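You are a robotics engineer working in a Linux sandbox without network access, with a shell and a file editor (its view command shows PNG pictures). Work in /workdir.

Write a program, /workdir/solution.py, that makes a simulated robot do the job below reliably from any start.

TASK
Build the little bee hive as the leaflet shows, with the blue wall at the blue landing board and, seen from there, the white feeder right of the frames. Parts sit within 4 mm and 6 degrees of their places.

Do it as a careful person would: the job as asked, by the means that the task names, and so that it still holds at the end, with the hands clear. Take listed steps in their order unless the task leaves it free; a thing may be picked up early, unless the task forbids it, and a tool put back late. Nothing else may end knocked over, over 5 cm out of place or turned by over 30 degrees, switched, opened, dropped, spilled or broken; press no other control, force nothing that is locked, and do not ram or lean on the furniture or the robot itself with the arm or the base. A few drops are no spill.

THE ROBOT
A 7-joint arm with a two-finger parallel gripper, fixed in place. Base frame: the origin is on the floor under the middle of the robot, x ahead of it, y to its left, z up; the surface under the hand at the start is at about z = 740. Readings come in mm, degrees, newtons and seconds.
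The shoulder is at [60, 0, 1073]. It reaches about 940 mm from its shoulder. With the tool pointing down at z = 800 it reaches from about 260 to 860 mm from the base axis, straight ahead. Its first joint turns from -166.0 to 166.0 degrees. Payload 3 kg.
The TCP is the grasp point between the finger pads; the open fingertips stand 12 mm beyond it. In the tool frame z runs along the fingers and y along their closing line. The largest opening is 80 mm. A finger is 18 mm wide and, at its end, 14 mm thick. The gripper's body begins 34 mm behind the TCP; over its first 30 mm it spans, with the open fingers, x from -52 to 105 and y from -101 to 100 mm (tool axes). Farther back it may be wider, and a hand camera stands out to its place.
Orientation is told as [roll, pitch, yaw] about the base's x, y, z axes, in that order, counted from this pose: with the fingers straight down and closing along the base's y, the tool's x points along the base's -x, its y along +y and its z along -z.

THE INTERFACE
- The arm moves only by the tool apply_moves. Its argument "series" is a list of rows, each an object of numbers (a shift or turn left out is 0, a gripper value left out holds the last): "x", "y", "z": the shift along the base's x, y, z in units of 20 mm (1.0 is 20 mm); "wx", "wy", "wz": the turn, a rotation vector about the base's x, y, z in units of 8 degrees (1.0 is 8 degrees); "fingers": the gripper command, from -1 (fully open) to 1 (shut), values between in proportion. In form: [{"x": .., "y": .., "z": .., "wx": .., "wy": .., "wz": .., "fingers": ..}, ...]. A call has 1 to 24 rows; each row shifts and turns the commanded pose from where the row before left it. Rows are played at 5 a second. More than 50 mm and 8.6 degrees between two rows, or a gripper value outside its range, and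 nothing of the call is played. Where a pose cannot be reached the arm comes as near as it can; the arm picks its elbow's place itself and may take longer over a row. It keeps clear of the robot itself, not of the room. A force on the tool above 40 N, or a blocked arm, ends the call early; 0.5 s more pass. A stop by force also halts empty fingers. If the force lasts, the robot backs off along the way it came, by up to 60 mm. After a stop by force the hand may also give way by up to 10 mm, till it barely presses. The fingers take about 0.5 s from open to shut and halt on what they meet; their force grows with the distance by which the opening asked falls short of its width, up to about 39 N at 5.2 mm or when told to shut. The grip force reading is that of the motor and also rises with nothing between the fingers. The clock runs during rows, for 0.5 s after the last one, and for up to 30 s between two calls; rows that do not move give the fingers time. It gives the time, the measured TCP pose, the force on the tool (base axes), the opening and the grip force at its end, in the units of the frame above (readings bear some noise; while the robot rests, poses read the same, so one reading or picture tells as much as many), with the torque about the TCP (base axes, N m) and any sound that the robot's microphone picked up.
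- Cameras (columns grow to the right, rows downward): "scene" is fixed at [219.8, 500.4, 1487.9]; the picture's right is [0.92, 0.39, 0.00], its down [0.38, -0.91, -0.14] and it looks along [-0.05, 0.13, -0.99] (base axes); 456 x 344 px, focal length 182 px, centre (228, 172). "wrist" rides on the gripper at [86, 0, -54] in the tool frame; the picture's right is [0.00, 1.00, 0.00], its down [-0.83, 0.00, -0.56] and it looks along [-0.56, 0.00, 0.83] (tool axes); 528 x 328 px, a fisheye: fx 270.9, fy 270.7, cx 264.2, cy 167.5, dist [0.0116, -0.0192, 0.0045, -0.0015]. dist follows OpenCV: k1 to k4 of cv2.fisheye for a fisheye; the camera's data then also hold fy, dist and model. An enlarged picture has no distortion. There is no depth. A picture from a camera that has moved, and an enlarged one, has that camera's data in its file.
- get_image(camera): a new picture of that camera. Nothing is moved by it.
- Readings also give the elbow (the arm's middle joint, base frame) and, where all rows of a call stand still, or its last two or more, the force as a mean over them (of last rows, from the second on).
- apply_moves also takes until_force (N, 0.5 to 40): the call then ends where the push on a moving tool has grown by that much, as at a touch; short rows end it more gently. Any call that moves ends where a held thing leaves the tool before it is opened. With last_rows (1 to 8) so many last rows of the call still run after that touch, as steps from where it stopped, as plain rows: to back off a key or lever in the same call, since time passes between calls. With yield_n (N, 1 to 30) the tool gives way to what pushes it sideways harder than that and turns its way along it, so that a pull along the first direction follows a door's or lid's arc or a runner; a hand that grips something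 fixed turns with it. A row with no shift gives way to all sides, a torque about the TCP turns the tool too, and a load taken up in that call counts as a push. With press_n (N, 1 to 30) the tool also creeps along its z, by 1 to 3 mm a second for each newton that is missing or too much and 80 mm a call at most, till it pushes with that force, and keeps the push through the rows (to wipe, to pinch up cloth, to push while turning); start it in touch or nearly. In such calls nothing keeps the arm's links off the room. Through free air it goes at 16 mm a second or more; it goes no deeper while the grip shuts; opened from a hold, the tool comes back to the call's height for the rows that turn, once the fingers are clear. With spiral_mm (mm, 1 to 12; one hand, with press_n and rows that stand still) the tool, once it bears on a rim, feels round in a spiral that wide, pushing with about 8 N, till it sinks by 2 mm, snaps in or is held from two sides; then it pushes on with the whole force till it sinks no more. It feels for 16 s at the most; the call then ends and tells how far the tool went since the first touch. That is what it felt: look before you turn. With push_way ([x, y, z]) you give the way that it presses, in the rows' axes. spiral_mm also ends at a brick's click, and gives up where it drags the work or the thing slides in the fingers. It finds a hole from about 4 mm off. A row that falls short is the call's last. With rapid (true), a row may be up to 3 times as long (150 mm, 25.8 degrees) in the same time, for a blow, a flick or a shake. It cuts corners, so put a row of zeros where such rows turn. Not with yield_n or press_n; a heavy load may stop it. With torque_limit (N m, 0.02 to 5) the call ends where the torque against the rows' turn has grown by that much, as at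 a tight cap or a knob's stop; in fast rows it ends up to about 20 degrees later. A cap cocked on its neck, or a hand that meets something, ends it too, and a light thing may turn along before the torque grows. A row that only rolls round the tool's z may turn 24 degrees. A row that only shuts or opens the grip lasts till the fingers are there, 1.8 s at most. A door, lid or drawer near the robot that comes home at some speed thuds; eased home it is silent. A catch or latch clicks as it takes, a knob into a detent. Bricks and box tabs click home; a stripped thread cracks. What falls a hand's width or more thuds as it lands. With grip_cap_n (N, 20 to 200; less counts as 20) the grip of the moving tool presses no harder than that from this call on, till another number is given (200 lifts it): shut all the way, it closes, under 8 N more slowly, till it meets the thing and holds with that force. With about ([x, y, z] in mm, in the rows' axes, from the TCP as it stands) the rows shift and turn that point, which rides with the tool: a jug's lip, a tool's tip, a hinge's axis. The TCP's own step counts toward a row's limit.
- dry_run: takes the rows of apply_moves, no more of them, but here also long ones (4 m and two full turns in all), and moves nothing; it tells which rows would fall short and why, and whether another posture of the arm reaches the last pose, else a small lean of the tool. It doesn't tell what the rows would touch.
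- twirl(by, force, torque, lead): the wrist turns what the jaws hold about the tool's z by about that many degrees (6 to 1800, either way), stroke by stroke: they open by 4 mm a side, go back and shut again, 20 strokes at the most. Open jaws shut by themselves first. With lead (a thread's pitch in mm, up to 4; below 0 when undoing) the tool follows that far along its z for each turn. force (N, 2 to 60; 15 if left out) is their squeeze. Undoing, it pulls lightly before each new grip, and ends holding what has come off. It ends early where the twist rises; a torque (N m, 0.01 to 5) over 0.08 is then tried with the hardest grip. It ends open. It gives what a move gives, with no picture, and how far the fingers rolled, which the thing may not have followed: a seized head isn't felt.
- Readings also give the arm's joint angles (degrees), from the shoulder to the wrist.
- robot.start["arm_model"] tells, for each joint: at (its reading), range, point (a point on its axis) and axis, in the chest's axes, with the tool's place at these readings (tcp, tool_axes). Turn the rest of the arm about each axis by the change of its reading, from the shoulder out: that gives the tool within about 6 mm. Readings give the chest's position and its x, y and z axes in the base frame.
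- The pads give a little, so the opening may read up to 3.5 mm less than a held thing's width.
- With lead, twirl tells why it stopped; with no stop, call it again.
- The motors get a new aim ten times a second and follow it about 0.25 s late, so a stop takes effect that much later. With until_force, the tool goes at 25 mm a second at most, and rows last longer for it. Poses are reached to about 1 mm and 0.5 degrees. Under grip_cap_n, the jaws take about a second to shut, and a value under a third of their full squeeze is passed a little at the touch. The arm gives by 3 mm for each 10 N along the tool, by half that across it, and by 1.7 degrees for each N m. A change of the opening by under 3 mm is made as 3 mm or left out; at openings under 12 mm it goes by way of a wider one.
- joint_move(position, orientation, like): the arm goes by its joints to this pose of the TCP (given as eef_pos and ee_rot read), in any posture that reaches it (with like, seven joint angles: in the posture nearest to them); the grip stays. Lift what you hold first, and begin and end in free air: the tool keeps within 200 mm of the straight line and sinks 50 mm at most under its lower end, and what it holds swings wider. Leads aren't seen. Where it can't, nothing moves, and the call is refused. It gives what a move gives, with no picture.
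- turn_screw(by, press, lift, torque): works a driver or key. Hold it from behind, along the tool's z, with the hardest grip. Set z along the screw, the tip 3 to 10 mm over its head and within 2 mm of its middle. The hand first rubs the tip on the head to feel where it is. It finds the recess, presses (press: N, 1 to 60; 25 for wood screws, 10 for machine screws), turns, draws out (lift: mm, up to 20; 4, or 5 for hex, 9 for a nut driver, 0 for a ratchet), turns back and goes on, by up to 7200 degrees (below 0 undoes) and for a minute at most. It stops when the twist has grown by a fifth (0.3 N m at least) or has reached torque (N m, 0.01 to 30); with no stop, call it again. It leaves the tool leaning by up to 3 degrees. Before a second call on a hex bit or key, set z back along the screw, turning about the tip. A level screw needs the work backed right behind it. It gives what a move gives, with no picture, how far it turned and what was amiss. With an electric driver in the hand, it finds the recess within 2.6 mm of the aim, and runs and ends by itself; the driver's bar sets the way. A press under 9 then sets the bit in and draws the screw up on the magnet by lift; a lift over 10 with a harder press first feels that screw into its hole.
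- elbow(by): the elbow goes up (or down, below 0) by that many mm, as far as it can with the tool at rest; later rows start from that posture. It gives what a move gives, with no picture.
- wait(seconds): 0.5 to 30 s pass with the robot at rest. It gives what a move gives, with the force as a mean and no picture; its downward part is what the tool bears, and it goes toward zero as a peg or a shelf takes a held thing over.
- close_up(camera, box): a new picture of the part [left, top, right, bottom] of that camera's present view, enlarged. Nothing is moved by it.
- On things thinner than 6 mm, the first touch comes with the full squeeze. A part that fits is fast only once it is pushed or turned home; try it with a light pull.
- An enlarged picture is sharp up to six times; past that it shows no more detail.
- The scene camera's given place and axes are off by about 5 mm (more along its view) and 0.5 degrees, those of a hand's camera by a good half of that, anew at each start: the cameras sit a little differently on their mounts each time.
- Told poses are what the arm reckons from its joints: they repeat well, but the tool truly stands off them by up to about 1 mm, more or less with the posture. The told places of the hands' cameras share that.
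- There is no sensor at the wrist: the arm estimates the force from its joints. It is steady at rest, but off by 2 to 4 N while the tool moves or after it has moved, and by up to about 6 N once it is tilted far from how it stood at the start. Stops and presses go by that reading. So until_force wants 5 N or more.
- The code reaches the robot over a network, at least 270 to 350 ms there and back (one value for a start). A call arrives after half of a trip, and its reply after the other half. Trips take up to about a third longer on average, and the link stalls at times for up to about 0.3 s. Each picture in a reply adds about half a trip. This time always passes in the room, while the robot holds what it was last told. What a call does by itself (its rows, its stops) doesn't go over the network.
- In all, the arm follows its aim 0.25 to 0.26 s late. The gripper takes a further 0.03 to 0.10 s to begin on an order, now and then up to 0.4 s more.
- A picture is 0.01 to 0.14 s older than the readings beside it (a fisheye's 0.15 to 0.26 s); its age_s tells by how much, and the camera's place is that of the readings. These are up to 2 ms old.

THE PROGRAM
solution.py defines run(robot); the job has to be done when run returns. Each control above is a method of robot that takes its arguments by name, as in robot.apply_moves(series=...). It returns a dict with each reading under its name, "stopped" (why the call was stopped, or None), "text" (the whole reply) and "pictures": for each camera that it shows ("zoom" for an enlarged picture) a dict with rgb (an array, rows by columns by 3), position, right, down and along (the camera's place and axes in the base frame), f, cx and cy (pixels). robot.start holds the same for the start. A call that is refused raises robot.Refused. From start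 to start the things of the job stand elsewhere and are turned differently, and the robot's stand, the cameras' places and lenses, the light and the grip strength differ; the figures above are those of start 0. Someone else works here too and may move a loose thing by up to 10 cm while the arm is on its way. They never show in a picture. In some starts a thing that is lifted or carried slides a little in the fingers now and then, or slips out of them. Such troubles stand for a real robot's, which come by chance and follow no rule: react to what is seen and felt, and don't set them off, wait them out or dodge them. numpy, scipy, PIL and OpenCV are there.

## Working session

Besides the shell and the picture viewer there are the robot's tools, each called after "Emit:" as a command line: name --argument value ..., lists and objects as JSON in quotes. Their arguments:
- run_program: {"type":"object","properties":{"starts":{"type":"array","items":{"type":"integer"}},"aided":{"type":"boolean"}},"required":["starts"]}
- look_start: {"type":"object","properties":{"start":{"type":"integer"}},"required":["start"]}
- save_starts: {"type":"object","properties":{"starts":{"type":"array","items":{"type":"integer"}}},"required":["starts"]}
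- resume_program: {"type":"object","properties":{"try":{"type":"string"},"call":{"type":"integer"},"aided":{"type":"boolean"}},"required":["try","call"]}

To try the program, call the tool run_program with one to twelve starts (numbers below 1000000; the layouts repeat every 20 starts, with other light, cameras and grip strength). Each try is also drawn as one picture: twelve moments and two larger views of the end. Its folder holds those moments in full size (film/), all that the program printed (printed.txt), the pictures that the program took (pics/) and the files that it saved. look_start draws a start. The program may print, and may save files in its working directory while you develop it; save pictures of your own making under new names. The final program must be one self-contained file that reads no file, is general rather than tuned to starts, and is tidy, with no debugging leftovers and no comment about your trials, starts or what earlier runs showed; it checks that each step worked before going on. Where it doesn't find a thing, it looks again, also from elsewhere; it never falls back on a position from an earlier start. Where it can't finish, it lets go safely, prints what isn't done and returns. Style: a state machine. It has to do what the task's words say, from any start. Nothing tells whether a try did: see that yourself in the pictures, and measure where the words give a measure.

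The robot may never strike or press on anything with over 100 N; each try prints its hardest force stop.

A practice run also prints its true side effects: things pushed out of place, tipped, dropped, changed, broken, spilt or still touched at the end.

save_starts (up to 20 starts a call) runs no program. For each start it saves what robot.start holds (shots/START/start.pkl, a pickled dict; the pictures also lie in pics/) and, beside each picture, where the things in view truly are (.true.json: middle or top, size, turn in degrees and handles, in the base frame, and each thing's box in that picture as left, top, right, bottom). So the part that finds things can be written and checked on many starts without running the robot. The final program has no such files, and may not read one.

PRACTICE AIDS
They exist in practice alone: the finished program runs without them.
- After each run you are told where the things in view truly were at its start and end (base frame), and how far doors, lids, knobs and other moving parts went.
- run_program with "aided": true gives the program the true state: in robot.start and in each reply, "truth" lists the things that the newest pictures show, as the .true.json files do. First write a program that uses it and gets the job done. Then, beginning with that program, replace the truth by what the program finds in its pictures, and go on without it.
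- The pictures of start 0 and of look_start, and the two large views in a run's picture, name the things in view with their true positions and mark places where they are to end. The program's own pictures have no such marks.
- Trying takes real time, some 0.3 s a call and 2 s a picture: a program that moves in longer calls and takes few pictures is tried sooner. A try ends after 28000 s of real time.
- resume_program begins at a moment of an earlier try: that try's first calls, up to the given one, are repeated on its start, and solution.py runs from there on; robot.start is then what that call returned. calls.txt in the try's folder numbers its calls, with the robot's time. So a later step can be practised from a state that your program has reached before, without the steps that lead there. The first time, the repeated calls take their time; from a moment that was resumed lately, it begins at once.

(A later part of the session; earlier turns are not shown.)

```bash
cd /workdir && cat src/f_find.py
```

```text
# ---------------------------------------------------------------- finding the parts

# Ranges of hue, saturation and brightness.
CEDAR = (10, 38, 0.28, 0.9, 0.25, 1.0)
BLUE = (198, 250, 0.14, 1.0, 0.15, 1.0)
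DARK = (0, 38, 0.2, 0.9, 0.05, 0.66)
PINE = (30, 68, 0.06, 0.58, 0.5, 1.0)
COMB = (24, 52, 0.5, 1.0, 0.12, 1.0)
WHITE = (-30, 330, 0.0, 0.27, 0.55, 1.0)
YELLOW = (39, 66, 0.33, 1.0, 0.4, 1.0)
RED = (-18, 14, 0.27, 1.0, 0.25, 1.0)
GREEN = (78, 140, 0.22, 1.0, 0.15, 1.0)


class Kind:
    """A kind of thing: its shape, its period about z, the heights it stands at and the step of a search for it.

    Spots are points that show their colour from above when it stands, those of its body do so however it lies.
    """

    def __init__(self, name, shape, period, levels, step, spots, body=None):
        self.name, self.shape, self.period, self.step = name, shape, period, step
        self.spots, self.body = spots, body or spots
        self.rests = [pose(z=TABLE + level) for level in levels]

    def outline(self, T):
        """The indices of the edge points that border on upward faces at pose T: lengthwise ones, and the others."""
        shape, up = self.shape, T[2, :3]
        i = np.flatnonzero(shape.sharp & (np.maximum(shape.n1 @ up, shape.n2 @ up) > 0.45))
        i = i[~shape.hides(5000 * up, shape.points[i])]
        along = np.abs(shape.tangents[i])
        lengthwise = along[:, along.sum(0).argmax()] > 0.7
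        return i[lengthwise], i[~lengthwise]

    def colours(self, view, T, shifts):
        """For pose T under each of the shifts, how many spots are in view and how many show their colour."""
        seen, right = np.zeros((2, len(shifts)))
        for colour, points in self.spots:
            uv = view.project(apply(T, points)[:, None] + shifts)
            seen += view.inside(uv).mean(0) / len(self.spots)
            right += view.coloured(colour, uv).mean(0) / len(self.spots)
        return seen, right


TEETH = lattice((-18, -86, -54, 18, 54, 86), [0], [103])
LONG_WALL = lattice((0, -84, 84, -42, 42), [0], (52, 20, 84))
FLOOR_KIND = Kind("floor board", FLOOR, 360, [0], 7.0,
                  [(CEDAR, lattice((108, -108, -55, 0, 55), (0, -35, 45, 60), [BOARD])),
                   (BLUE, lattice((0, -35, 35, -66, 66), [-86], [BOARD]))])
POST_KIND = Kind("post", POST, 360, [BOARD], 1.6, [(DARK, lattice((2, 9), (2, 9), [104]))],
                 [(DARK, np.vstack([[2, 2, 52], lattice((-6, 6), (-6, 6), (97, 8, 70, 35))]))])
END_KIND = Kind("end wall", END_WALL, 180, [6], 2.5, [(CEDAR, lattice((0, -28, 28, -55, 55), [0], [104]))],
                [(CEDAR, lattice((0, -50, 50), [0], (52, 10, 95)))])
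BACK_KIND = Kind("notched wall", BACK_WALL, 180, [6], 2.5, [(CEDAR, TEETH)], [(CEDAR, LONG_WALL)])
BLUE_KIND = Kind("blue wall", BLUE_WALL, 180, [6], 2.5, [(BLUE, TEETH)], [(BLUE, LONG_WALL)])
BLOCK_KIND = Kind("entrance block", BLOCK, 360, [0], 2.0, [(YELLOW, lattice((0, -23, 23), [-6], [22]))],
                  [(YELLOW, np.vstack([lattice((0, -22, 22), [-6], (13, 19)), lattice((-15, 15), (-6, 5), [5])]))])
FRAME_KIND = Kind("frame", FRAME, 180, [101.4], 3.0, [(PINE, lattice((0, -35, 35, -70, 70), (-4, 4), [0]))],
                  [(PINE, lattice((0, -35, 35, -68, 68), [0], [-5])), (COMB, lattice((0, -32, 32), [0], (-30, -66)))])
FEEDER_KIND = Kind("feeder", FEEDER, 180, [101.4, 87.5], 3.0, [(WHITE, lattice((-62, -71, 62, 71), (-4, 4), [0]))],
                   [(WHITE, np.vstack([lattice((-62, -69, 62, 69), [0], [-5]), lattice((-42, 0, 42), [0], (-45, -75))]))])
CROWN_KIND = Kind("crown board", CROWN, 180, [0], 6.0,
                  [(PINE, lattice((102, -102, -50, 50), (25, -25, -68, 68), [6.7]))])
PLUG_KIND = Kind("plug", PLUG, 0, [0], 2.0, [(RED, np.vstack([[0, 0, PLUG_TOP], ring(10, PLUG_TOP, 6)]))],
                 [(RED, np.vstack([[0, 0, 24], ring(10, 24, 6)]))])
ROOF_KIND = Kind("roof", ROOF, 180, [0], 7.0, [(GREEN, lattice((0, -60, 60, -118, 118), (-88, 88), [39])),
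                                               (GREEN, lattice((0, -60, 60, -118, 118), [0], [RIDGE]))])
KIT = {ROOF_KIND: 1, CROWN_KIND: 1, BLUE_KIND: 1, BACK_KIND: 1, END_KIND: 2, FEEDER_KIND: 1, FRAME_KIND: 4,
       POST_KIND: 4, BLOCK_KIND: 1, PLUG_KIND: 1}


def candidates(view, kind, rest, centre, span, keep):
    """Poses of a thing resting within span of the centre, as its colours and its outline suggest them."""
    colour, points = kind.spots[0]
    anchor = apply(rest, points[0])
    ticks = np.arange(-span, span + kind.step, kind.step)
    places = lattice(centre[0] + ticks, centre[1] + ticks, [0])
    uv = view.project(places + anchor[2] * UP)
    scale = view.f / (view.eye[2] - anchor[2])
    blur = float(np.clip(round(kind.step * scale * 0.5), 1, 6))
    border = np.ones((int(24 * scale),) * 2, np.uint8)
    edged = cv2.dilate((view.slope(1.0)[..., ::2].sum(2) > 0.015).astype(np.uint8), border)
    places = places[view.coloured(colour, uv) & view.pick(edged, uv)]
    rest = shifted(rest, -anchor * [1, 1, 0])
    i = np.concatenate([part[np.linspace(0, len(part) - 1, n).astype(int)]
                        for part, n in zip(kind.outline(rest), (45, 25))])
    reach = np.linalg.norm(apply(rest, kind.shape.corners)[:, :2], axis=1).max()
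    count = int(np.radians(kind.period) * reach / kind.step / 2.2 / 4 + 1) * 4
    found = []
    for yaw in np.arange(count if kind.period else 1) * kind.period / count:
        T = pose(yaw=yaw) @ rest
        seen, right = kind.colours(view, T, places)
        shifts = places[(seen > 0.5) & (right > 0.84 * seen)][:30000]
        for chosen, most in ((i[::7], 400), (i, 12 * keep)):
            if len(shifts):
                edge = apply(T, kind.shape.points[chosen]) + shifts[:, None]
                uv = view.project(edge)
                along = unit(view.project(edge + kind.shape.tangents[chosen] @ T[:3, :3].T) - uv)
                contrast = view.contrast(uv, along[..., ::-1] * [1, -1], blur)
                visible = view.inside(uv)
                score = np.sum(np.sqrt(np.minimum(contrast, 0.3)) * visible, 1) / (visible.sum(1) + len(chosen) / 10)
                order = np.argsort(-score)[:most]
                shifts, score = shifts[order], score[order]
        found += [(score[k], shifted(T, shift)) for k, shift in enumerate(shifts)]
    best = []
    for _, T in sorted(found, key=lambda f: -f[0])[:400 * keep]:
        if len(best) < keep and not any(alike(kind, T, U, 3 * kind.step + 4) for U in best):
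            best.append(T)
    return best


def alike(kind, A, B, within):
    """Whether two poses of a kind are the same but for its symmetry."""
    D = inv(A) @ B
    turn = wrap(yaw_of(D), kind.period) if kind.period else 0.0
    return (np.linalg.norm(apply(D, kind.shape.centre) - kind.shape.centre) < within and tilt_of(D) < 30
            and np.radians(abs(turn)) * kind.shape.radius < 2 * within)


def slid(T, x):
    """Pose T, shifted over the table by x[0], x[1] and turned about its own origin by x[2]."""
    return pose(*(T[:3, 3] + [x[0], x[1], 0]), x[2]) @ pose(*-T[:3, 3]) @ T


def nudged(shape, T, x):
    """Pose T, shifted by x[:3] and turned by x[3:] about the shape's middle, in base axes."""
    centre = apply(T, shape.centre)
    return pose(*(centre + x[:3]), *x[3:]) @ pose(*-centre) @ T


def refine(views, kind, T, things=(), reaches=(6, 4, 3, 2), lift=0.01, tilt=0.01):
    """Pose T fitted to the pictures. It slides over the table, and may rise and tilt by about so much."""
    spread = [5, 5, lift, 5 if kind.period else tilt, tilt, tilt]
    x = adjust(lambda x: [(view, kind.shape, nudged(kind.shape, T, x)) for view in views], spread, reaches, things)[0]
    return nudged(kind.shape, T, x)


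def belief(views, kind, T, things=()):
    """How well the pictures confirm a thing at pose T by its edges and its colours, 0 to 1."""
    def colours(groups):
        seen, right = np.zeros((2, len(groups)))
        for view, (k, (colour, points)) in itertools.product(views, enumerate(groups)):
            points = apply(T, points)
            uv = view.project(points[view.unhidden(points, things)])
            seen[k] += view.inside(uv).sum()
            right[k] += view.coloured(colour, uv).sum()
        return np.mean((right + 0.5) / (seen + 1))

    return support(views, kind.shape, T, things) * max(colours(kind.spots), colours(kind.body))


def overlaps(shape, T, things):
    core = apply(T, [solid.mean(0) for solid in shape.solids])
    return (clearance([(shape, T)], things, 1.0) < -2.5
            or any(other.gap_to(apply(inv(U), core), 1.0) < -1 for other, U in things))


def locate(views, kind, centre, span, things=(), count=1):
    """Up to count things of a kind within span of the centre, as (belief, pose), the likeliest first."""
    tried, rated = [], []
    for view, rest in itertools.product(views, kind.rests):
        for T in candidates(view, kind, rest, centre, span, count + 2):
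            if not any(alike(kind, T, U, 2 * kind.step) for U in tried) and not overlaps(kind.shape, T, things):
                U = refine(views, kind, refine([view], kind, T, things, (6, 3)), things, (4, 3, 2))
                tried += [T, U]
                rated.append((belief(views, kind, U, things), U))
    found = []
    for rating, T in sorted(rated, key=lambda r: -r[0]):
        if len(found) < count and not overlaps(kind.shape, T, [*things, *((kind.shape, U) for _, U in found)]):
            found.append((rating, T))
    return found


def calibrate(views, floor):
    """From pictures of the floor board: the camera's true place on its mount, the arm's sag, the board's pose."""
    def layout(x):
        for view in views:
            view.remount(pose(*x[3:9]))
        return [(view, FLOOR, shifted(slid(floor, x), x[9] * UP)) for view in views]

    x = adjust(layout, [8, 8, 2, 4, 4, 8, 0.5, 0.5, 0.5, 0.6], (14, 10, 7, 5, 3, 2, 2))[0]
    return pose(*x[3:9]), x[9], slid(floor, x)


def fit_in_hand(views, shape, held, down):
    """A held thing's pose in the hand's frame, and the share of its edges that were found.

    It may have slid from the pose `held`, mostly along down, and swung between the pads. The farther
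    a pose is from `held`, the better it has to fit.
    """
    def fit(T):
        x, share, _ = adjust(lambda x: [(view, shape, pose(*x) @ T) for view in views],
                             [2, 0.7, 2, 0.3, 1.5, 0.3], (6, 4, 3, 2, 2))
        return pose(*x) @ T, share

    views, down = [view.in_hand() for view in views], unit(down * [1, 0, 1])
    best, share = fit(held)
    centred = shifted(held, [0, best[1, 3] - held[1, 3], 0])
    for step, ways, turns, margin in ((0.5, (-4, 5, 4), 2, 0.04), (1.0, (-6, 25, 8), 14, 0.12)):
        if share + margin < 0.95:
            shifts = step * lattice(range(*ways[:2]), range(-ways[2], ways[2] + 1), [0])[:, :2]
            poses = [pose(pitch=k * step * min(60 / shape.radius, 2)) @ centred for k in range(-turns, turns + 1)]
            starts = sweep(views, shape, poses, shifts @ [down, np.cross(down, [0, 1, 0])], step, keep=6)
            T, found = max(map(fit, starts), key=lambda f: f[1], default=(best, 0))
            if found > share + margin:
                best, share = T, found
    return best, share


# ---------------------------------------------------------------- finding a part however it lies

class Cloud:
    """For each cell of a box over the table, how likely the pictures make it that a colour is there."""
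    CELL = 5.0

    def __init__(self, views, colour, centre, span, things):
        self.corner = np.r_[centre[:2] - span, TABLE - self.CELL / 2]
        self.size = (np.array([2 * span, 2 * span, 260]) / self.CELL).astype(int)
        places = self.corner + self.CELL * np.indices(self.size).reshape(3, -1).T
        shown = np.array([view.coloured(colour, view.project(places)) for view in views])
        cells = np.flatnonzero((shown.sum(0) >= 2) & (places[:, 2] > TABLE))
        for shape, T in things:
            cells = cells[shape.distance(apply(inv(T), places[cells])) > 0]
        points = places[cells]
        seen = np.array([view.inside(view.project(points)) & view.unhidden(points, things) for view in views])
        votes = np.sum(seen & shown[:, cells], axis=0)
        self.likely = np.zeros(len(places))
        self.likely[cells] = ((votes + 0.5) / (seen.sum(0) + 1)) ** 2
        self.places = places[self.likely > 0.55]

    def at(self, points):
        cell = np.clip(((points - self.corner) / self.CELL + 0.5).astype(int), 0, self.size - 1)
        return self.likely[np.ravel_multi_index(np.moveaxis(cell, -1, 0), self.size)]


def edge_scores(views, shape, i, R, t, blur):
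    """The mean contrast along the shape's edge points i, for each of many poses (R, t)."""
    total, count = np.zeros((2, len(R)))
    points, tangents = (np.einsum("nij,mj->nmi", R, v[i]) for v in (shape.points, shape.tangents))
    points += t[:, None]
    for view in views:
        eye = np.einsum("nji,nj->ni", R, view.eye - t)
        facing = [eye @ n[i].T > np.sum(n[i] * shape.points[i], axis=1) for n in (shape.n1, shape.n2)]
        uv = view.project(points)
        along = unit(view.project(points + tangents) - uv)
        contrast = view.contrast(uv, along[..., ::-1] * [1, -1], round(blur * view.scale(t.mean(0)) + 0.5))
        visible = (facing[0] | facing[1]) & view.inside(uv)
        total += np.sum(np.sqrt(np.minimum(contrast, 0.3)) * visible, axis=1)
        count += visible.sum(1)
    return total / (count + len(i) / 4)


def hunt(views, kind, centre, span, things):
    """The likeliest pose of a thing that lies anyhow within span of the centre, as (belief, pose).

    Random poses are sifted by colour, then climb by their edges, and the best are fitted.
    """
    shape, random = kind.shape, np.random.default_rng(0)
    clouds = [(Cloud(views, colour, centre, span, things), points) for colour, points in kind.body]
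    anchors, anchor = clouds[0][0].places, kind.body[0][1][0]
    if not len(anchors):
        return 0.0, None

    def colours(R, t):
        return np.mean([cloud.at(np.einsum("nij,mj->nmi", R, points) + t[:, None]).mean(1)
                        for cloud, points in clouds], axis=0)

    def scores(R, t, blur):
        sunk = np.maximum(TABLE - 3 - (R[:, 2] @ shape.corners.T).min(1) - t[:, 2], 0)
        return edge_scores(views, shape, edge, R, t, blur) * np.sqrt(colours(R, t)) * np.exp(-sunk / 20)

    def best(values, count, R, t):
        order = np.argsort(-values)[:count]
        return R[order], t[order]

    sharp = np.flatnonzero(shape.sharp)
    edge = random.choice(sharp[shape.outermost(shape.points[sharp])], 48, replace=False)
    square = Rotation.create_group("O").as_matrix()
    found = []
    for batch in range(24):
        R = (spin(UP, random.uniform(0, 90, 60000)) @ random.choice(square, 60000) if batch % 3 == 0
             else Rotation.random(60000, random).as_matrix())
        t = random.choice(anchors, len(R)) - R @ anchor
        R, t = best(colours(R, t), 2500, R, t)
        found.append(best(scores(R, t, 4.0), 14, R, t))
    R, t = map(np.concatenate, zip(*found))
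    for size in (5.0, 4.0, 3.0, 3.0, 2.0, 2.0, 1.3, 1.0):
        jitter = random.normal(0, size, (len(R), 40, 6)) * random.random((len(R), 40, 1))
        jitter[:, 0] = 0
        turns = Rotation.from_rotvec(jitter[..., 3:].reshape(-1, 3) * 1.5 / shape.radius).as_matrix()
        middles = (t + R @ shape.centre)[:, None] + jitter[..., :3]
        R = turns @ np.repeat(R, 40, axis=0)
        t = middles.reshape(-1, 3) - R @ shape.centre
        values = scores(R, t, 0.7 * size).reshape(-1, 40)
        chosen = values.argmax(1) + 40 * np.arange(len(values))
        R, t = best(values.max(1), int(0.85 * len(values)), R[chosen], t[chosen])

    def fit(T):
        T = refine(views, kind, T, things, (6, 4, 3, 2), 5, 5)
        return belief(views, kind, T, things) * (not overlaps(shape, T, things)), T

    poses = []
    for T in (np.vstack([np.c_[r, p], [0, 0, 0, 1]]) for r, p in zip(R, t)):
        if len(poses) < 10 and all(separation(shape, T, U) > 12 for U in poses):
            poses.append(T)
    fits = sorted(map(fit, poses), key=lambda f: -f[0])
    return max(fits + [fit(T @ flip) for _, T in fits[:2] for flip in flips(kind)], key=lambda f: f[0])


def flips(kind):
    """The turns of a kind that leave its bulk about where it is."""
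    points = np.vstack([points for _, points in kind.body])
    middle, extent = (points.min(0) + points.max(0)) / 2, np.ptp(kind.shape.corners, axis=0)
    turns = [R for R in Rotation.create_group("O").as_matrix() if np.abs(np.abs(R @ extent) - extent).max() < 15]
    return [np.vstack([np.c_[R, middle - R @ middle], [0, 0, 0, 1]]) for R in turns]
```

```bash
cd /workdir && cat src/g_plan.py src/h_bench.py
```

```text
# ---------------------------------------------------------------- the leaflet's steps, and ways to do them

# A grip is the hand's pose in the part's frame. A step's seats are poses on the floor board, and the part goes
# in along `way` by `depth`. Handles are grips that only serve to slide a part over the table.
Grip = namedtuple("Grip", "cost hand width")
Step = namedtuple("Step", "kind grips seats depth way handles", defaults=[-UP, []])
Route = namedtuple("Route", "cost path joints")
Pick = namedtuple("Pick", "cost grip opening route")
Place = namedtuple("Place", "cost goal drop route")
Plan = namedtuple("Plan", "purpose pick place")
BUILD, SET_DOWN, SLIDE = "build", "set down", "slide"
STEEPEST = 66.0    # the most that the hand is leaned


def grips(shape, width, places, yaws, pitches):
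    """Grips at (cost, x, y, z) places in which the hand's body is clear of the part, the best first."""
    every = [Grip(cost + abs(pitch) / 25, pose(x, y, z, yaw, pitch), width)
             for (cost, x, y, z), yaw, pitch in itertools.product(places, yaws, pitches)]
    return sorted((g for g in every if clearance([(HAND, g.hand)], [(shape, np.eye(4))], 5) > 3), key=lambda g: g.cost)


def both_ways(x, y, z, yaw):
    return [pose(x, y, z, yaw), pose(x, y, z, yaw + 180)]


def leaflet_steps():
    leans, halves, quarters = (0, 15, -15, 28, -28), (0, 180), (0, 90, 180, 270)

    def wall(kind, z, seats):
        places = [(abs(x) / 25 + up / 8, x, 0, z + up) for x in (0, -30, 30) for up in (0, 5)]
        return Step(kind, grips(kind.shape, 9, places, halves, (0, 15, -15, 30, 40, 50)), seats, WALL_HEIGHT)

    def hanging(kind, width, x):
        places = [(0, 0, 0, -6), (1, 0, 0, 3), (1.5, 0, 0, 5)]
        return Step(kind, grips(kind.shape, width, places, halves, leans), both_ways(x, MIDDLE, RIM - 0.6, 90), 92)

    post = grips(POST, 26, [(0, 0, 0, 92)], quarters, leans)
    corners = [(-SIDE, BACK, 90), (SIDE, BACK, 0), (SIDE, FRONT, 270), (-SIDE, FRONT, 180)]
    block = [(0, 0, -16.5, 18)]
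    ridge = [(abs(x) / 20, x, 0, 85.5) for x in (0, -15, 15)]
    askew = [Grip(0, pose(x, -3 * side, 89.5, roll=20 * side) @ pose(yaw=yaw, pitch=pitch), 25) for pitch, x, side, yaw
             in itertools.product((0, 12, -12, 24, -24), (-50, 50, -85, 85, -115, 115), (-1, 1), halves)]
    return [
        *(Step(POST_KIND, post, [pose(x, y, BOARD, yaw)], 18) for x, y, yaw in corners),
        wall(BACK_KIND, 86, both_ways(0, BACK, BOARD, 0)),
        *(wall(END_KIND, 94, both_ways(x, MIDDLE, BOARD, 90)) for x in (-SIDE, SIDE)),
        wall(BLUE_KIND, 86, both_ways(0, FRONT, BOARD, 0)),
        Step(BLOCK_KIND, grips(BLOCK, 56, block, [-90], (30, 38, 46)) + grips(BLOCK, 56, block, [90], [-39]),
             [pose(0, FRONT - 4.5, BOARD)], 11, np.array([0.0, 1.0, 0.0]),
             grips(BLOCK, 56, [(0, 0, -4, 17)], (90, -90), leans) + grips(BLOCK, 12, [(1, 0, -6, 26)], halves, leans)),
        *(hanging(FRAME_KIND, 20, x) for x in NOTCHES[:4]),
        hanging(FEEDER_KIND, 26, NOTCHES[4]),
        Step(CROWN_KIND, grips(CROWN, 42, [(0, 0, 0, 21.5)], range(0, 360, 30), (0, -10, -20)),
             both_ways(0, MIDDLE, RIM, 0), 0),
        Step(PLUG_KIND, grips(PLUG, 32, [(0, 0, 0, 30)], range(0, 360, 15), leans),
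             [pose(0, MIDDLE, RIM + CROWN_TOP - PLUG_STEM, yaw) for yaw in quarters], PLUG_STEM,
             handles=grips(PLUG, 32, [(0, 0, 0, 27)], range(0, 360, 15), (40, 52, -40))),
        Step(ROOF_KIND, grips(ROOF, 22, ridge, halves, leans), both_ways(0, MIDDLE, ROOF_SEAT, 0), 25, handles=askew),
    ]


def racks(found):
    """The racks, as (shape, pose), from the (kind, pose) of the parts that stand in them."""
    def racked(*kinds):
        return [T for kind, T in found if kind in kinds and abs(T[2, 3] - kind.rests[0][2, 3]) < 3 and tilt_of(T) < 5]

    out = []
    for poses, half_x, half_y in ((racked(POST_KIND), 21, 21), (racked(END_KIND, BACK_KIND, BLUE_KIND), 47, 26)):
        if poses:
            corners = np.vstack([apply(T, slab(half_x, half_y, 0, 1)) for T in poses])[:, :2]
            corners = np.vstack([np.insert(corners, 2, z, axis=1) for z in (TABLE, TABLE + BOARD)])
            out.append((Shape([corners], step=8.0), np.eye(4)))
    hanging = racked(FRAME_KIND, FEEDER_KIND)
    if hanging:
        across = [apply(inv(hanging[0]), T[:3, 3])[1] for T in hanging]
        spares = range(1 + (len(hanging) < 5))
        boards = [end + side * (26.5 + 47 * spare) for end, side in ((min(across), -1), (max(across), 1))
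                  for spare in spares]
        solids = [box(-68, 68, y - 5.5, y + 5.5, -101, -LUG) for y in boards]
        solids += [box(57 * side, 68 * side, min(boards), max(boards), -25, -LUG) for side in (-1, 1)]
        out.append((Shape(solids, step=5.0), hanging[0]))
    return out


class Planner:
    """Chooses grips and straight ways among the things on the table."""

    def __init__(self, kinematics, parts, fixtures, skyline):
        self.kinematics, self.parts, self.skyline = kinematics, parts, skyline
        self.things = [TABLE_TOP, *parts, *fixtures]

    def room(self, hand, gap, load=()):
        return clearance(outfit(hand, gap, load), self.things, 12.0)

    def fits(self, hand, gap, margin):
        """Whether the fingers have this margin at a pose, and the hand's body a wider one."""
        return (clearance(fingers(hand, gap), self.things, 5.0) >= margin
                and clearance([(HAND, hand)], self.things, 10.0) >= 6)

    def opening(self, hand, width, spares=(18, 10, 6), margin=1.5):
        """The widest opening around a part of this width for which there is room, or None."""
        return next((width + spare for spare in spares if self.fits(hand, width + spare, margin)), None)

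    def route(self, start, gap, load=()):
        """A way from the poses in start straight up, and on to where the hand and its load can travel."""
        hand = start[-1]
        rise = self.skyline - heights(outfit(hand, gap, load))[0]
        outward = (hand[:3, 3] - self.kinematics.shoulder) * [1, 1, 0]
        radius = np.linalg.norm(outward)
        top = shifted(hand, (np.clip(radius, 370, 660) / radius - 1) * outward + max(rise + 60, 90) * UP)
        for lift in (max(rise + 15, 60), 90, 45):
            clear = shifted(hand, lift * UP)
            cost, joints = self.kinematics.follow([*start, between(hand, clear, 0.33), between(hand, clear, 0.67),
                                                   clear, between(clear, top, 0.5), top])
            if cost < 7 and all(self.room(between(clear, top, k), gap, load) >= 10 for k in np.linspace(0, 1, 6)):
                return Route(cost, [*start, clear, top], joints[-1])
        return None

    def pick(self, step, grip, T):
        """The way to take a part at pose T with this grip, or None."""
        hand = T @ grip.hand
        opening = tilt_of(hand) < STEEPEST and self.opening(hand, grip.width)
        route = opening and self.route([hand], opening, [(step.kind.shape, inv(grip.hand))])
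        return Pick(grip.cost + route.cost + (grip.width + 18 - opening) / 8, grip, opening, route) if route else None

    def place(self, step, width, held, goals):
        """The easiest way to bring a held part to one of the goals, or None. It may be let go a little above it."""
        places = []
        for goal in goals:
            hand = goal @ inv(held)
            drops = range(22 if step.kind in (FRAME_KIND, FEEDER_KIND) and goal[2, 3] > TABLE + 95 else 1)
            drop = next((h for h in drops if tilt_of(hand) < STEEPEST and self.fits(shifted(hand, h * UP), width, 0.8)),
                        None)
            if drop is not None:
                start = [shifted(hand, drop * UP)]
                if step.way[2] == 0:
                    start.append(shifted(hand, -50 * goal[:3, :3] @ step.way + 12 * UP))
                route = self.route(start, width, [(step.kind.shape, held)])
                if route:
                    places.append(Place(route.cost + drop / 4, goal, drop, route))
        return min(places, key=lambda place: place.cost, default=None)

    def plan(self, step, T, seats, banned=()):
        """The easiest way to take the part at pose T and bring it to one of the seats, or None."""
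        best, least = None, np.inf
        for grip in step.grips:
            if least <= grip.cost + 0.15:
                break
            pick = not any(grip is g for g in banned) and self.pick(step, grip, T)
            place = pick and self.place(step, grip.width, inv(grip.hand), seats)
            if place and pick.cost + place.cost < least:
                best, least = Plan(BUILD, pick, place), pick.cost + place.cost
        return best

    def set_down(self, step, T, seats, goals, banned=()):
        """A plan to move the part at pose T to the first of the goals at which it is better off, or None."""
        picks = [self.pick(step, grip, T) for grip in step.grips + step.handles if not any(grip is g for g in banned)]
        picks = sorted(filter(None, picks), key=lambda pick: pick.cost)
        for goal in goals if picks else ():
            if clearance([(step.kind.shape, goal)], self.parts, 3.0) < 3:
                continue
            for pick in [pick for pick in picks if tilt_of(goal @ pick.grip.hand) < STEEPEST][:8]:
                place = self.place(step._replace(way=-UP), pick.grip.width, inv(pick.grip.hand), [goal])
                if place:
                    if tilt_of(goal) < tilt_of(T) - 45 or self.plan(step, goal, seats):
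                        return Plan(SET_DOWN, pick, place)
                    break
        return None

    def slide(self, step, T, seats, ground, banned=()):
        """A plan to slide the part at pose T over the ground to where it is easy to take, or None."""
        shape, easy = step.kind.shape, step._replace(grips=step.grips[:8])
        handles = [(grip, self.opening(T @ grip.hand, grip.width)) for grip in step.handles
                   if not any(grip is g for g in banned) and len(self.kinematics.solutions(T @ grip.hand))]
        shifts = np.vstack([[0, 0, 0], *(ring(radius, 0, 12) for radius in (45, 90, 135, 180))])
        moves = [(x, y, turn) for x, y, _ in shifts for turn in (range(-150, 151, 30) if step.kind.period else [0])
                 if not (x or y) or ground.distance(T[None, :3, 3] + [x, y, 0])[0] < -shape.radius / 3]
        for move in sorted(moves, key=lambda m: np.hypot(*m[:2]) + abs(m[2]) * shape.radius / 50):
            way = [slid(T, k * np.array(move)) for k in np.linspace(0, 1, 8)]
            if (any(clearance([(shape, U)], self.things[1:], 10.0) < min(k + 1, 8) for k, U in enumerate(way[1:]))
                    or not any(self.fits(way[-1] @ g.hand, g.width + 22, 2.5) for g in easy.grips)):
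                continue
            then = self.plan(easy, way[-1], seats)
            for grip, opening in handles if then and then.pick.route.cost < 2.5 else ():
                hands = [U @ grip.hand for U in way]
                if opening and all(self.fits(hand, opening, 1.5) for hand in hands):
                    there, away = self.route(hands[::-1], opening), self.route(hands, opening)
                    if there and away:
                        return Plan(SLIDE, Pick(there.cost, grip, opening, there._replace(path=there.path[-3:])),
                                    Place(away.cost, way[-1], 0, away))
        return None


# ---------------------------------------------------------------- what is known of the table

class Part:
    """A part that is not built in yet. A fallen one is taken before others of its kind."""

    def __init__(self, kind, T, fallen=False):
        self.kind, self.T, self.fallen = kind, T, fallen
        self.banned = []


class Bench:
    """The floor board with what is built on it, the loose parts and their racks."""

    def __init__(self):
        self.floor = None
        self.built = [(FLOOR, np.eye(4))]
        self.hive = FLOOR
        self.loose, self.racks, self.homes = [], [], []
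        self.ground = None

    def of(self, kind):
        return [part for part in self.loose if part.kind is kind]

    def others(self, but=None):
        return [(part.kind.shape, part.T) for part in self.loose if part is not but]

    def things(self, but=None):
        if self.floor is None:
            return []
        return [(shape, self.floor @ T) for shape, T in self.built] + self.others(but)

    def skyline(self, but=None):
        return max([TABLE + RIM] + [heights([thing])[1] for thing in self.things(but)])

    def planner(self, kinematics, but=None):
        return Planner(kinematics, self.things(but), self.racks, self.skyline(but))

    def add(self, shape, T):
        self.built.append((shape, T))
        self.hive = merged(self.built)

    def take_stock(self):
        """Notes the racks, and the ground that is known to be table as things stand on it."""
        self.homes = [(part.kind, part.T) for part in self.loose]
        self.racks = racks(self.homes)
        corners = np.vstack([apply(T, shape.corners) for shape, T in self.things()])[:, :2]
        self.ground = Shape([np.vstack([np.insert(corners, 2, z, axis=1) for z in (0, 2 * TABLE)])], step=500)

    def sight_hive(self, views, span=0):
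        """Fits the hive to pictures, searching within span if that is given. Returns the pose and its support."""
        hiding, starts = self.others(), [self.floor]
        if span:
            ticks = np.arange(-span, span + 1, 5.0)
            poses = [slid(self.floor, [0, 0, yaw]) for yaw in range(-45, 46, 3)]
            starts += sweep(views, self.hive, poses, lattice(ticks, ticks, [0]), 5.0, hiding, keep=5)
        fits = [slid(T, adjust(lambda x: [(view, self.hive, slid(T, x)) for view in views],
                               [3, 3, 1], (8, 5, 3, 2), hiding)[0]) for T in starts]
        return max(((T, support(views, self.hive, T, hiding)) for T in fits), key=lambda fit: fit[1])

    def shows_hive(self, views):
        return sum(len(view.edges(self.hive, self.floor, self.others())[0]) for view in views) > 60

    def sight_part(self, views, kind, T, but=None):
        """Fits a part near pose T to pictures. Returns the pose and the belief in it."""
        things = self.things(but)
        fits = [refine(views, kind, T @ pose(yaw=turn), things, (9, 6, 4, 3, 2))
                for turn in ((0, 90, 180, 270) if kind is POST_KIND and but is None else (0,))]
        return max(((U, belief(views, kind, U, things)) for U in fits), key=lambda fit: fit[1])

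    def seek(self, views, part, centre, span):
        """The likeliest pose of a lost part, as (belief, pose): as it was, standing elsewhere, or lying anyhow."""
        kind, things = part.kind, self.things(part)
        guesses = [part.T] + [T for _, T in locate(views, kind, centre, span, things, 2)]
        fits = [refine(views, kind, T, things, (6, 4, 3, 2), 3, 3) for T in guesses]
        rated = [(belief(views, kind, T, things), T) for T in fits]
        if max(rating for rating, _ in rated) < 0.62:
            rated.append(hunt(views, kind, centre, span, things))
        return max(rated, key=lambda r: r[0])

    def review(self, views, but):
        """Fits the other loose parts anew, as far as the pictures show them."""
        for part in self.loose:
            T, rating = self.sight_part(views, part.kind, part.T, part)
            if part is not but and rating > 0.55:
                part.T = T

    def berths(self, part):
        """Poses at which a part may be set down."""
        kind = part.kind
        turns = (0, 90, 180, 270) if kind.period != 180 else (0, 180)
        return [home @ pose(yaw=turn) for other, home in self.homes if other is kind for turn in turns]
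```

```bash
cd /workdir && sed -n 1,290p src/i_build.py
```

```text
# ---------------------------------------------------------------- the state machine

HIGH = TABLE + 285.0                     # the hand stays above this over parts of the table that it does not know
HINT, THERE, SURE = 0.25, 0.38, 0.5      # beliefs: worth a closer look, still in its place, settled
STANCES = [(0, 20), (-65, 4), (65, 4), (0, 52), (0, -5), (0, 32), (-50, 20), (50, 20), (0, 8), (0, 44),
           (180, 20), (180, 4), (0, -18), (-50, 44), (50, 44), (180, 44), (0, 60)]     # turn and pitch of a look
HOPS = 1.7 * np.array([(0, 0), (1, 0), (-1, 0), (0, 1), (0, -1), (1, 1), (-1, -1), (-1, 1), (1, -1),
                       (2, 0), (-2, 0), (0, 2), (0, -2)])     # shifts of the aim after misses
WALLS = (END_KIND, BACK_KIND, BLUE_KIND)
PATIENCE = 6                             # troubles in one step before the work is given up


def note(*what):
    pass


class Builder:
    """Each state is a method that returns the next state."""

    def __init__(self, robot):
        self.robot, self.arm, self.bench = robot, Arm(robot), Bench()
        self.kinematics = self.arm.kinematics
        self.todo = leaflet_steps()
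        self.lookouts, self.close_ups = [], []
        self.part = self.plan = self.origin = self.aim = None
        self.held = self.looks = None    # the held part's pose in the hand: as it is taken to be, as last seen
        self.troubles = self.misses = 0

    def run(self):
        state = self.find_floor
        while state:
            note("STATE", state.__name__)
            try:
                state = state()
            except (Trouble, self.robot.Refused) as trouble:
                print(f"{self.step.kind.name}: {trouble}")
                self.troubles += 1
                state = self.recover if self.troubles < PATIENCE + 3 else self.give_up

    @property
    def step(self):
        return self.todo[0]

    @property
    def load(self):
        return [] if self.held is None else [(self.part.kind.shape, self.held)]

    @property
    def seats(self):
        return [self.bench.floor @ seat for seat in self.step.seats]

    @property
    def goal(self):
        """Where the held part is to go; a seat moves with the floor board."""
        planned = self.plan.place.goal
        if self.plan.purpose != BUILD:
            return planned
        return min(self.seats, key=lambda seat: np.linalg.norm(turn_between(seat, planned)))

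    @property
    def sideways(self):
        return self.plan.purpose == BUILD and self.step.way[2] == 0

    # ---- getting about

    def rise(self, level):
        hand = self.arm.hand
        lift = level - heights(outfit(hand, self.arm.gap, self.load))[0]
        if lift > 6:
            self.arm.play(self.arm.rows(hand, shifted(hand, lift * UP), 30.0, 7.0))

    def travel(self, target, joints):
        """Goes over the things on the table to a pose that is above them all, and tells whether it got there."""
        shift, turn = self.arm.off(target)
        if shift < 150 and turn < 20 and np.abs(joints - self.arm.joints).max() < 40 and self.arm.can_follow([target]):
            self.arm.follow([target])
            return True
        self.rise(self.bench.skyline(self.part) + 55)
        self.check_hold()
        return self.arm.cross(target, joints, self.load)

    def go_to(self, hand):
        """Travels to a pose if that is easy to reach, and tells whether it did."""
        cost, joints = self.kinematics.follow([hand])
        return cost < 3 and self.travel(hand, joints[0])

    def looks_at(self, point, radius=None):
        """Pictures of a place from high up, each from another side, enlarged to the radius if one is given."""
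        azimuth, taken = self.kinematics.azimuth(point), []
        level = max(HIGH, self.bench.skyline() + 60)
        for turn, pitch in STANCES:
            hands = (self.arm.viewpoint(point, distance, azimuth + turn, pitch) for distance in range(250, 990, 15))
            hand = next(T for T in hands if heights(outfit(T, 80))[0] > level)
            along = (hand @ self.arm.camera)[:3, 2]
            if all(along @ other < 0.945 for other in taken) and self.go_to(hand):
                taken.append(along)
                yield self.arm.shoot(radius and point + ring(radius, 0, 8))

    def pictures(self, point, count, radius=None):
        return list(itertools.islice(self.looks_at(point, radius), count))

    def spot(self, azimuth, radius):
        return apply(pose(*self.kinematics.shoulder[:2], TABLE, azimuth), [radius, 0, 0])

    # ---- getting to know the table

    def find_floor(self):
        self.arm.open_to(80)
        scene = [View(self.robot.get_image(camera="scene")["pictures"]["scene"])] * (self.troubles < 2)
        for views in itertools.chain([scene], (self.pictures(self.spot(a, 560), 1) for a in (60, 20, -20, -60, 100, -100))):
            for rating, T in locate(views, FLOOR_KIND, self.kinematics.shoulder, 900):
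                note("floor", rating, T[:2, 3])
                if rating > THERE:
                    self.bench.floor = T
                    return self.calibrate
        raise Trouble("the floor board is not to be seen")

    def calibrate(self):
        """Looks at the floor board from several sides, which tells how the camera sits on the hand."""
        centre = apply(self.bench.floor, BOARD * UP)
        azimuth = self.kinematics.azimuth(centre)
        radius = np.linalg.norm((centre - self.kinematics.shoulder)[:2]) + 75
        self.lookouts = [self.arm.shoot() for turn in (34, -28, 0)
                         if self.go_to(self.arm.viewpoint(self.spot(azimuth + turn, radius), 490, azimuth + turn, 18))]
        found = locate(self.lookouts[-1:], FLOOR_KIND, centre, 250)
        if not found or found[0][0] < HINT:
            raise Trouble("the floor board is not where it seemed to be")
        floor = found[0][1]
        near = [self.arm.shoot(apply(floor, 1.1 * FLOOR.corners))
                for turn, pitch, distance in ((-80, 5, 330), (0, 34, 300), (80, 5, 330), (0, 0, 300))
                if self.go_to(self.arm.viewpoint(apply(floor, BOARD * UP), distance, azimuth + turn, pitch))]
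        mount, floor, share = calibrate(self.lookouts + near, floor)
        beliefs = [belief([view], FLOOR_KIND, floor) for view in near]
        note("cal", found[0][0], mount[:3, 3], share, beliefs, floor[:2, 3], yaw_of(floor))
        if len(near) < 2 or min(beliefs) < SURE:
            raise Trouble("the pictures of the floor board do not agree")
        self.arm.mount, self.bench.floor = mount, floor
        return self.survey

    def survey(self):
        for kind, count in KIT.items():
            if len(self.bench.of(kind)) < count:
                self.find(kind, count)
        self.bench.take_stock()
        self.lookouts, self.troubles = [], 0
        return self.choose

    def places(self):
        """Places on the table around the floor board."""
        azimuth = self.kinematics.azimuth(self.bench.floor[:3, 3])
        return [self.spot(azimuth + turn, radius) for turn, radius in
                ((25, 360), (-15, 400), (-25, 780), (25, 720), (0, 700), (55, 500), (-50, 560))]

    def sights(self):
        """Sets of pictures to search: those at hand, then new ones from more and more places."""
        yield self.lookouts
        yield from (views for _, views in self.close_ups[::-1])
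        yield from (self.pictures(place, 1) for place in self.places())

    def find(self, kind, count):
        """Searches until count parts of the kind are known that stand as they should, and tells whether they are."""
        bench, doubted = self.bench, []
        for views in self.sights():
            missing = count - len(bench.of(kind))
            for rating, T in locate(views, kind, bench.floor[:3, 3], 680, bench.things(), missing + 1):
                if rating > HINT and not any(alike(kind, T, U, 8) for U in doubted):
                    doubted.append(T)
                    note("hint", kind.name, rating, T[:2, 3])
                    self.examine(kind, T)
                    if len(bench.of(kind)) >= count:
                        return True
        return False

    def examine(self, kind, T):
        """Looks closer, from two sides, at what may be a part, and notes it if it is one."""
        bench, centre = self.bench, apply(T, kind.shape.centre)
        at_hand = [views for point, views in self.close_ups
                   if np.linalg.norm((point - centre)[:2]) + kind.shape.radius < 165]
        for views in at_hand[-1:] + [None]:
            if views is None:
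                views = self.pictures(centre, 2, max(kind.shape.radius + 30, 130))
                self.close_ups.append((centre, views))
            if len(views) < 2:
                continue
            fits = [bench.sight_part(views, kind, T)]
            if fits[0][1] < 0.65:
                fits += [bench.sight_part(views, kind, guess)
                         for _, guess in locate(views, kind, centre, kind.shape.radius + 20, bench.things())]
            U, rating = max(fits, key=lambda fit: fit[1])
            note("examined", kind.name, rating, U[:3, 3], yaw_of(U))
            if rating > SURE and not overlaps(kind.shape, U, bench.things()):
                return bench.loose.append(Part(kind, U))

    # ---- taking a part

    def choose(self):
        """Picks the part for the next step, and plans how to move it."""
        step, bench = self.step, self.bench
        self.part, self.close_ups = None, []
        if self.troubles >= PATIENCE:
            return self.give_up
        if not bench.of(step.kind) and not self.find(step.kind, 1):
            raise Trouble("it is not to be seen")
        parts = bench.of(step.kind)
        for group in [part for part in parts if part.fallen], [part for part in parts if not part.fallen]:
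            for method in (self.direct_plan, self.indirect_plan):
                plans = [(plan, part) for plan, part in zip(map(method, group), group) if plan]
                if plans:
                    self.plan, self.part = min(plans, key=lambda p: p[0].pick.cost + p[0].place.cost)
                    note("plan", step.kind.name, self.plan.purpose, self.plan.pick.cost, self.plan.place.cost, self.plan.pick.grip.hand[:3, 3], tilt_of(self.plan.pick.grip.hand), self.plan.place.drop)
                    return self.approach
        raise Trouble("there is no way to move it")

    def direct_plan(self, part):
        return self.bench.planner(self.kinematics, part).plan(self.step, part.T, self.seats, part.banned)

    def indirect_plan(self, part):
        """A plan that first brings the part to where it can be taken better."""
        bench, planner = self.bench, self.bench.planner(self.kinematics, part)
        on_table = tilt_of(part.T) < 4 and part.T[2, 3] < TABLE + 4
        return (on_table and planner.slide(self.step, part.T, self.seats, bench.ground, part.banned)
                or planner.set_down(self.step, part.T, self.seats, bench.berths(part), part.banned))

    def still_there(self):
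        """Fits the part to a new picture. Returns how far it is from where it was taken to be, or None."""
        part = self.part
        view = self.arm.shoot(apply(part.T, part.kind.shape.centre) + ring(part.kind.shape.radius + 20, 0, 8))
        if len(view.edges(part.kind.shape, part.T, self.bench.things(part))[0]) < 30:
            return 0.0
        T, rating = self.bench.sight_part([view], part.kind, part.T, part)
        note("there", rating, apply(inv(part.T), T[:3, 3]), yaw_of(inv(part.T) @ T))
        if rating < THERE:
            return None
        way, part.T = separation(part.kind.shape, T, part.T), T
        return way

    def approach(self):
        """Goes above the part and then near it, checking each time that it is still where it was."""
        arm, part, pick = self.arm, self.part, self.plan.pick
        hand, clear, top = pick.route.path
        if arm.gap < 70:
            arm.open_to(80)
        if not (self.travel(top, pick.route.joints) and arm.can_follow([clear, hand])):
            part.banned.append(pick.grip)
            raise Trouble("the arm cannot reach it that way")
        for near in (False, True):
            between_pads = unit(UP - hand[2, 1] * hand[:3, 1])
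            arm.follow([shifted(part.T @ pick.grip.hand, 45 * between_pads) if near else clear])
            way = self.still_there()
            if way is None or way > 5:
                print(f"{part.kind.name}: it has moved")
                self.troubles += 0.5
                arm.follow([clear, top])
                return self.search if way is None else self.choose
        return self.grasp

    def grasp(self):
        arm, part, pick = self.arm, self.part, self.plan.pick
        hand = part.T @ pick.grip.hand
        arm.open_to(pick.opening)
        met = arm.glide(hand, 5.0, until_force=10)
        if not met:
            arm.settle(hand)
            arm.open_to(0)
        note("gap", met, arm.gap, arm.off(hand), arm.reading["ft_force"])
        if met or abs(arm.gap - pick.grip.width) > 4:
            print(f"{part.kind.name}: the fingers did not get hold of it")
            self.troubles += 1
            arm.open_to(pick.opening)
            arm.follow(pick.route.path[1:], 15.0)
            return self.search
        self.held = self.looks = inv(pick.grip.hand)
        self.origin = part.T
        return self.slide if self.plan.purpose == SLIDE else self.lift

    def slide(self):
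        path = self.plan.place.route.path
        self.arm.follow(path[1:-2], 12.0)
        self.part.T = self.arm.hand @ self.held
        self.arm.open_to(self.plan.pick.opening)
        self.held = None
        self.arm.follow(path[-2:])
        self.part.banned = []
        return self.choose

    # ---- bringing it to its place

    def holding(self):
```

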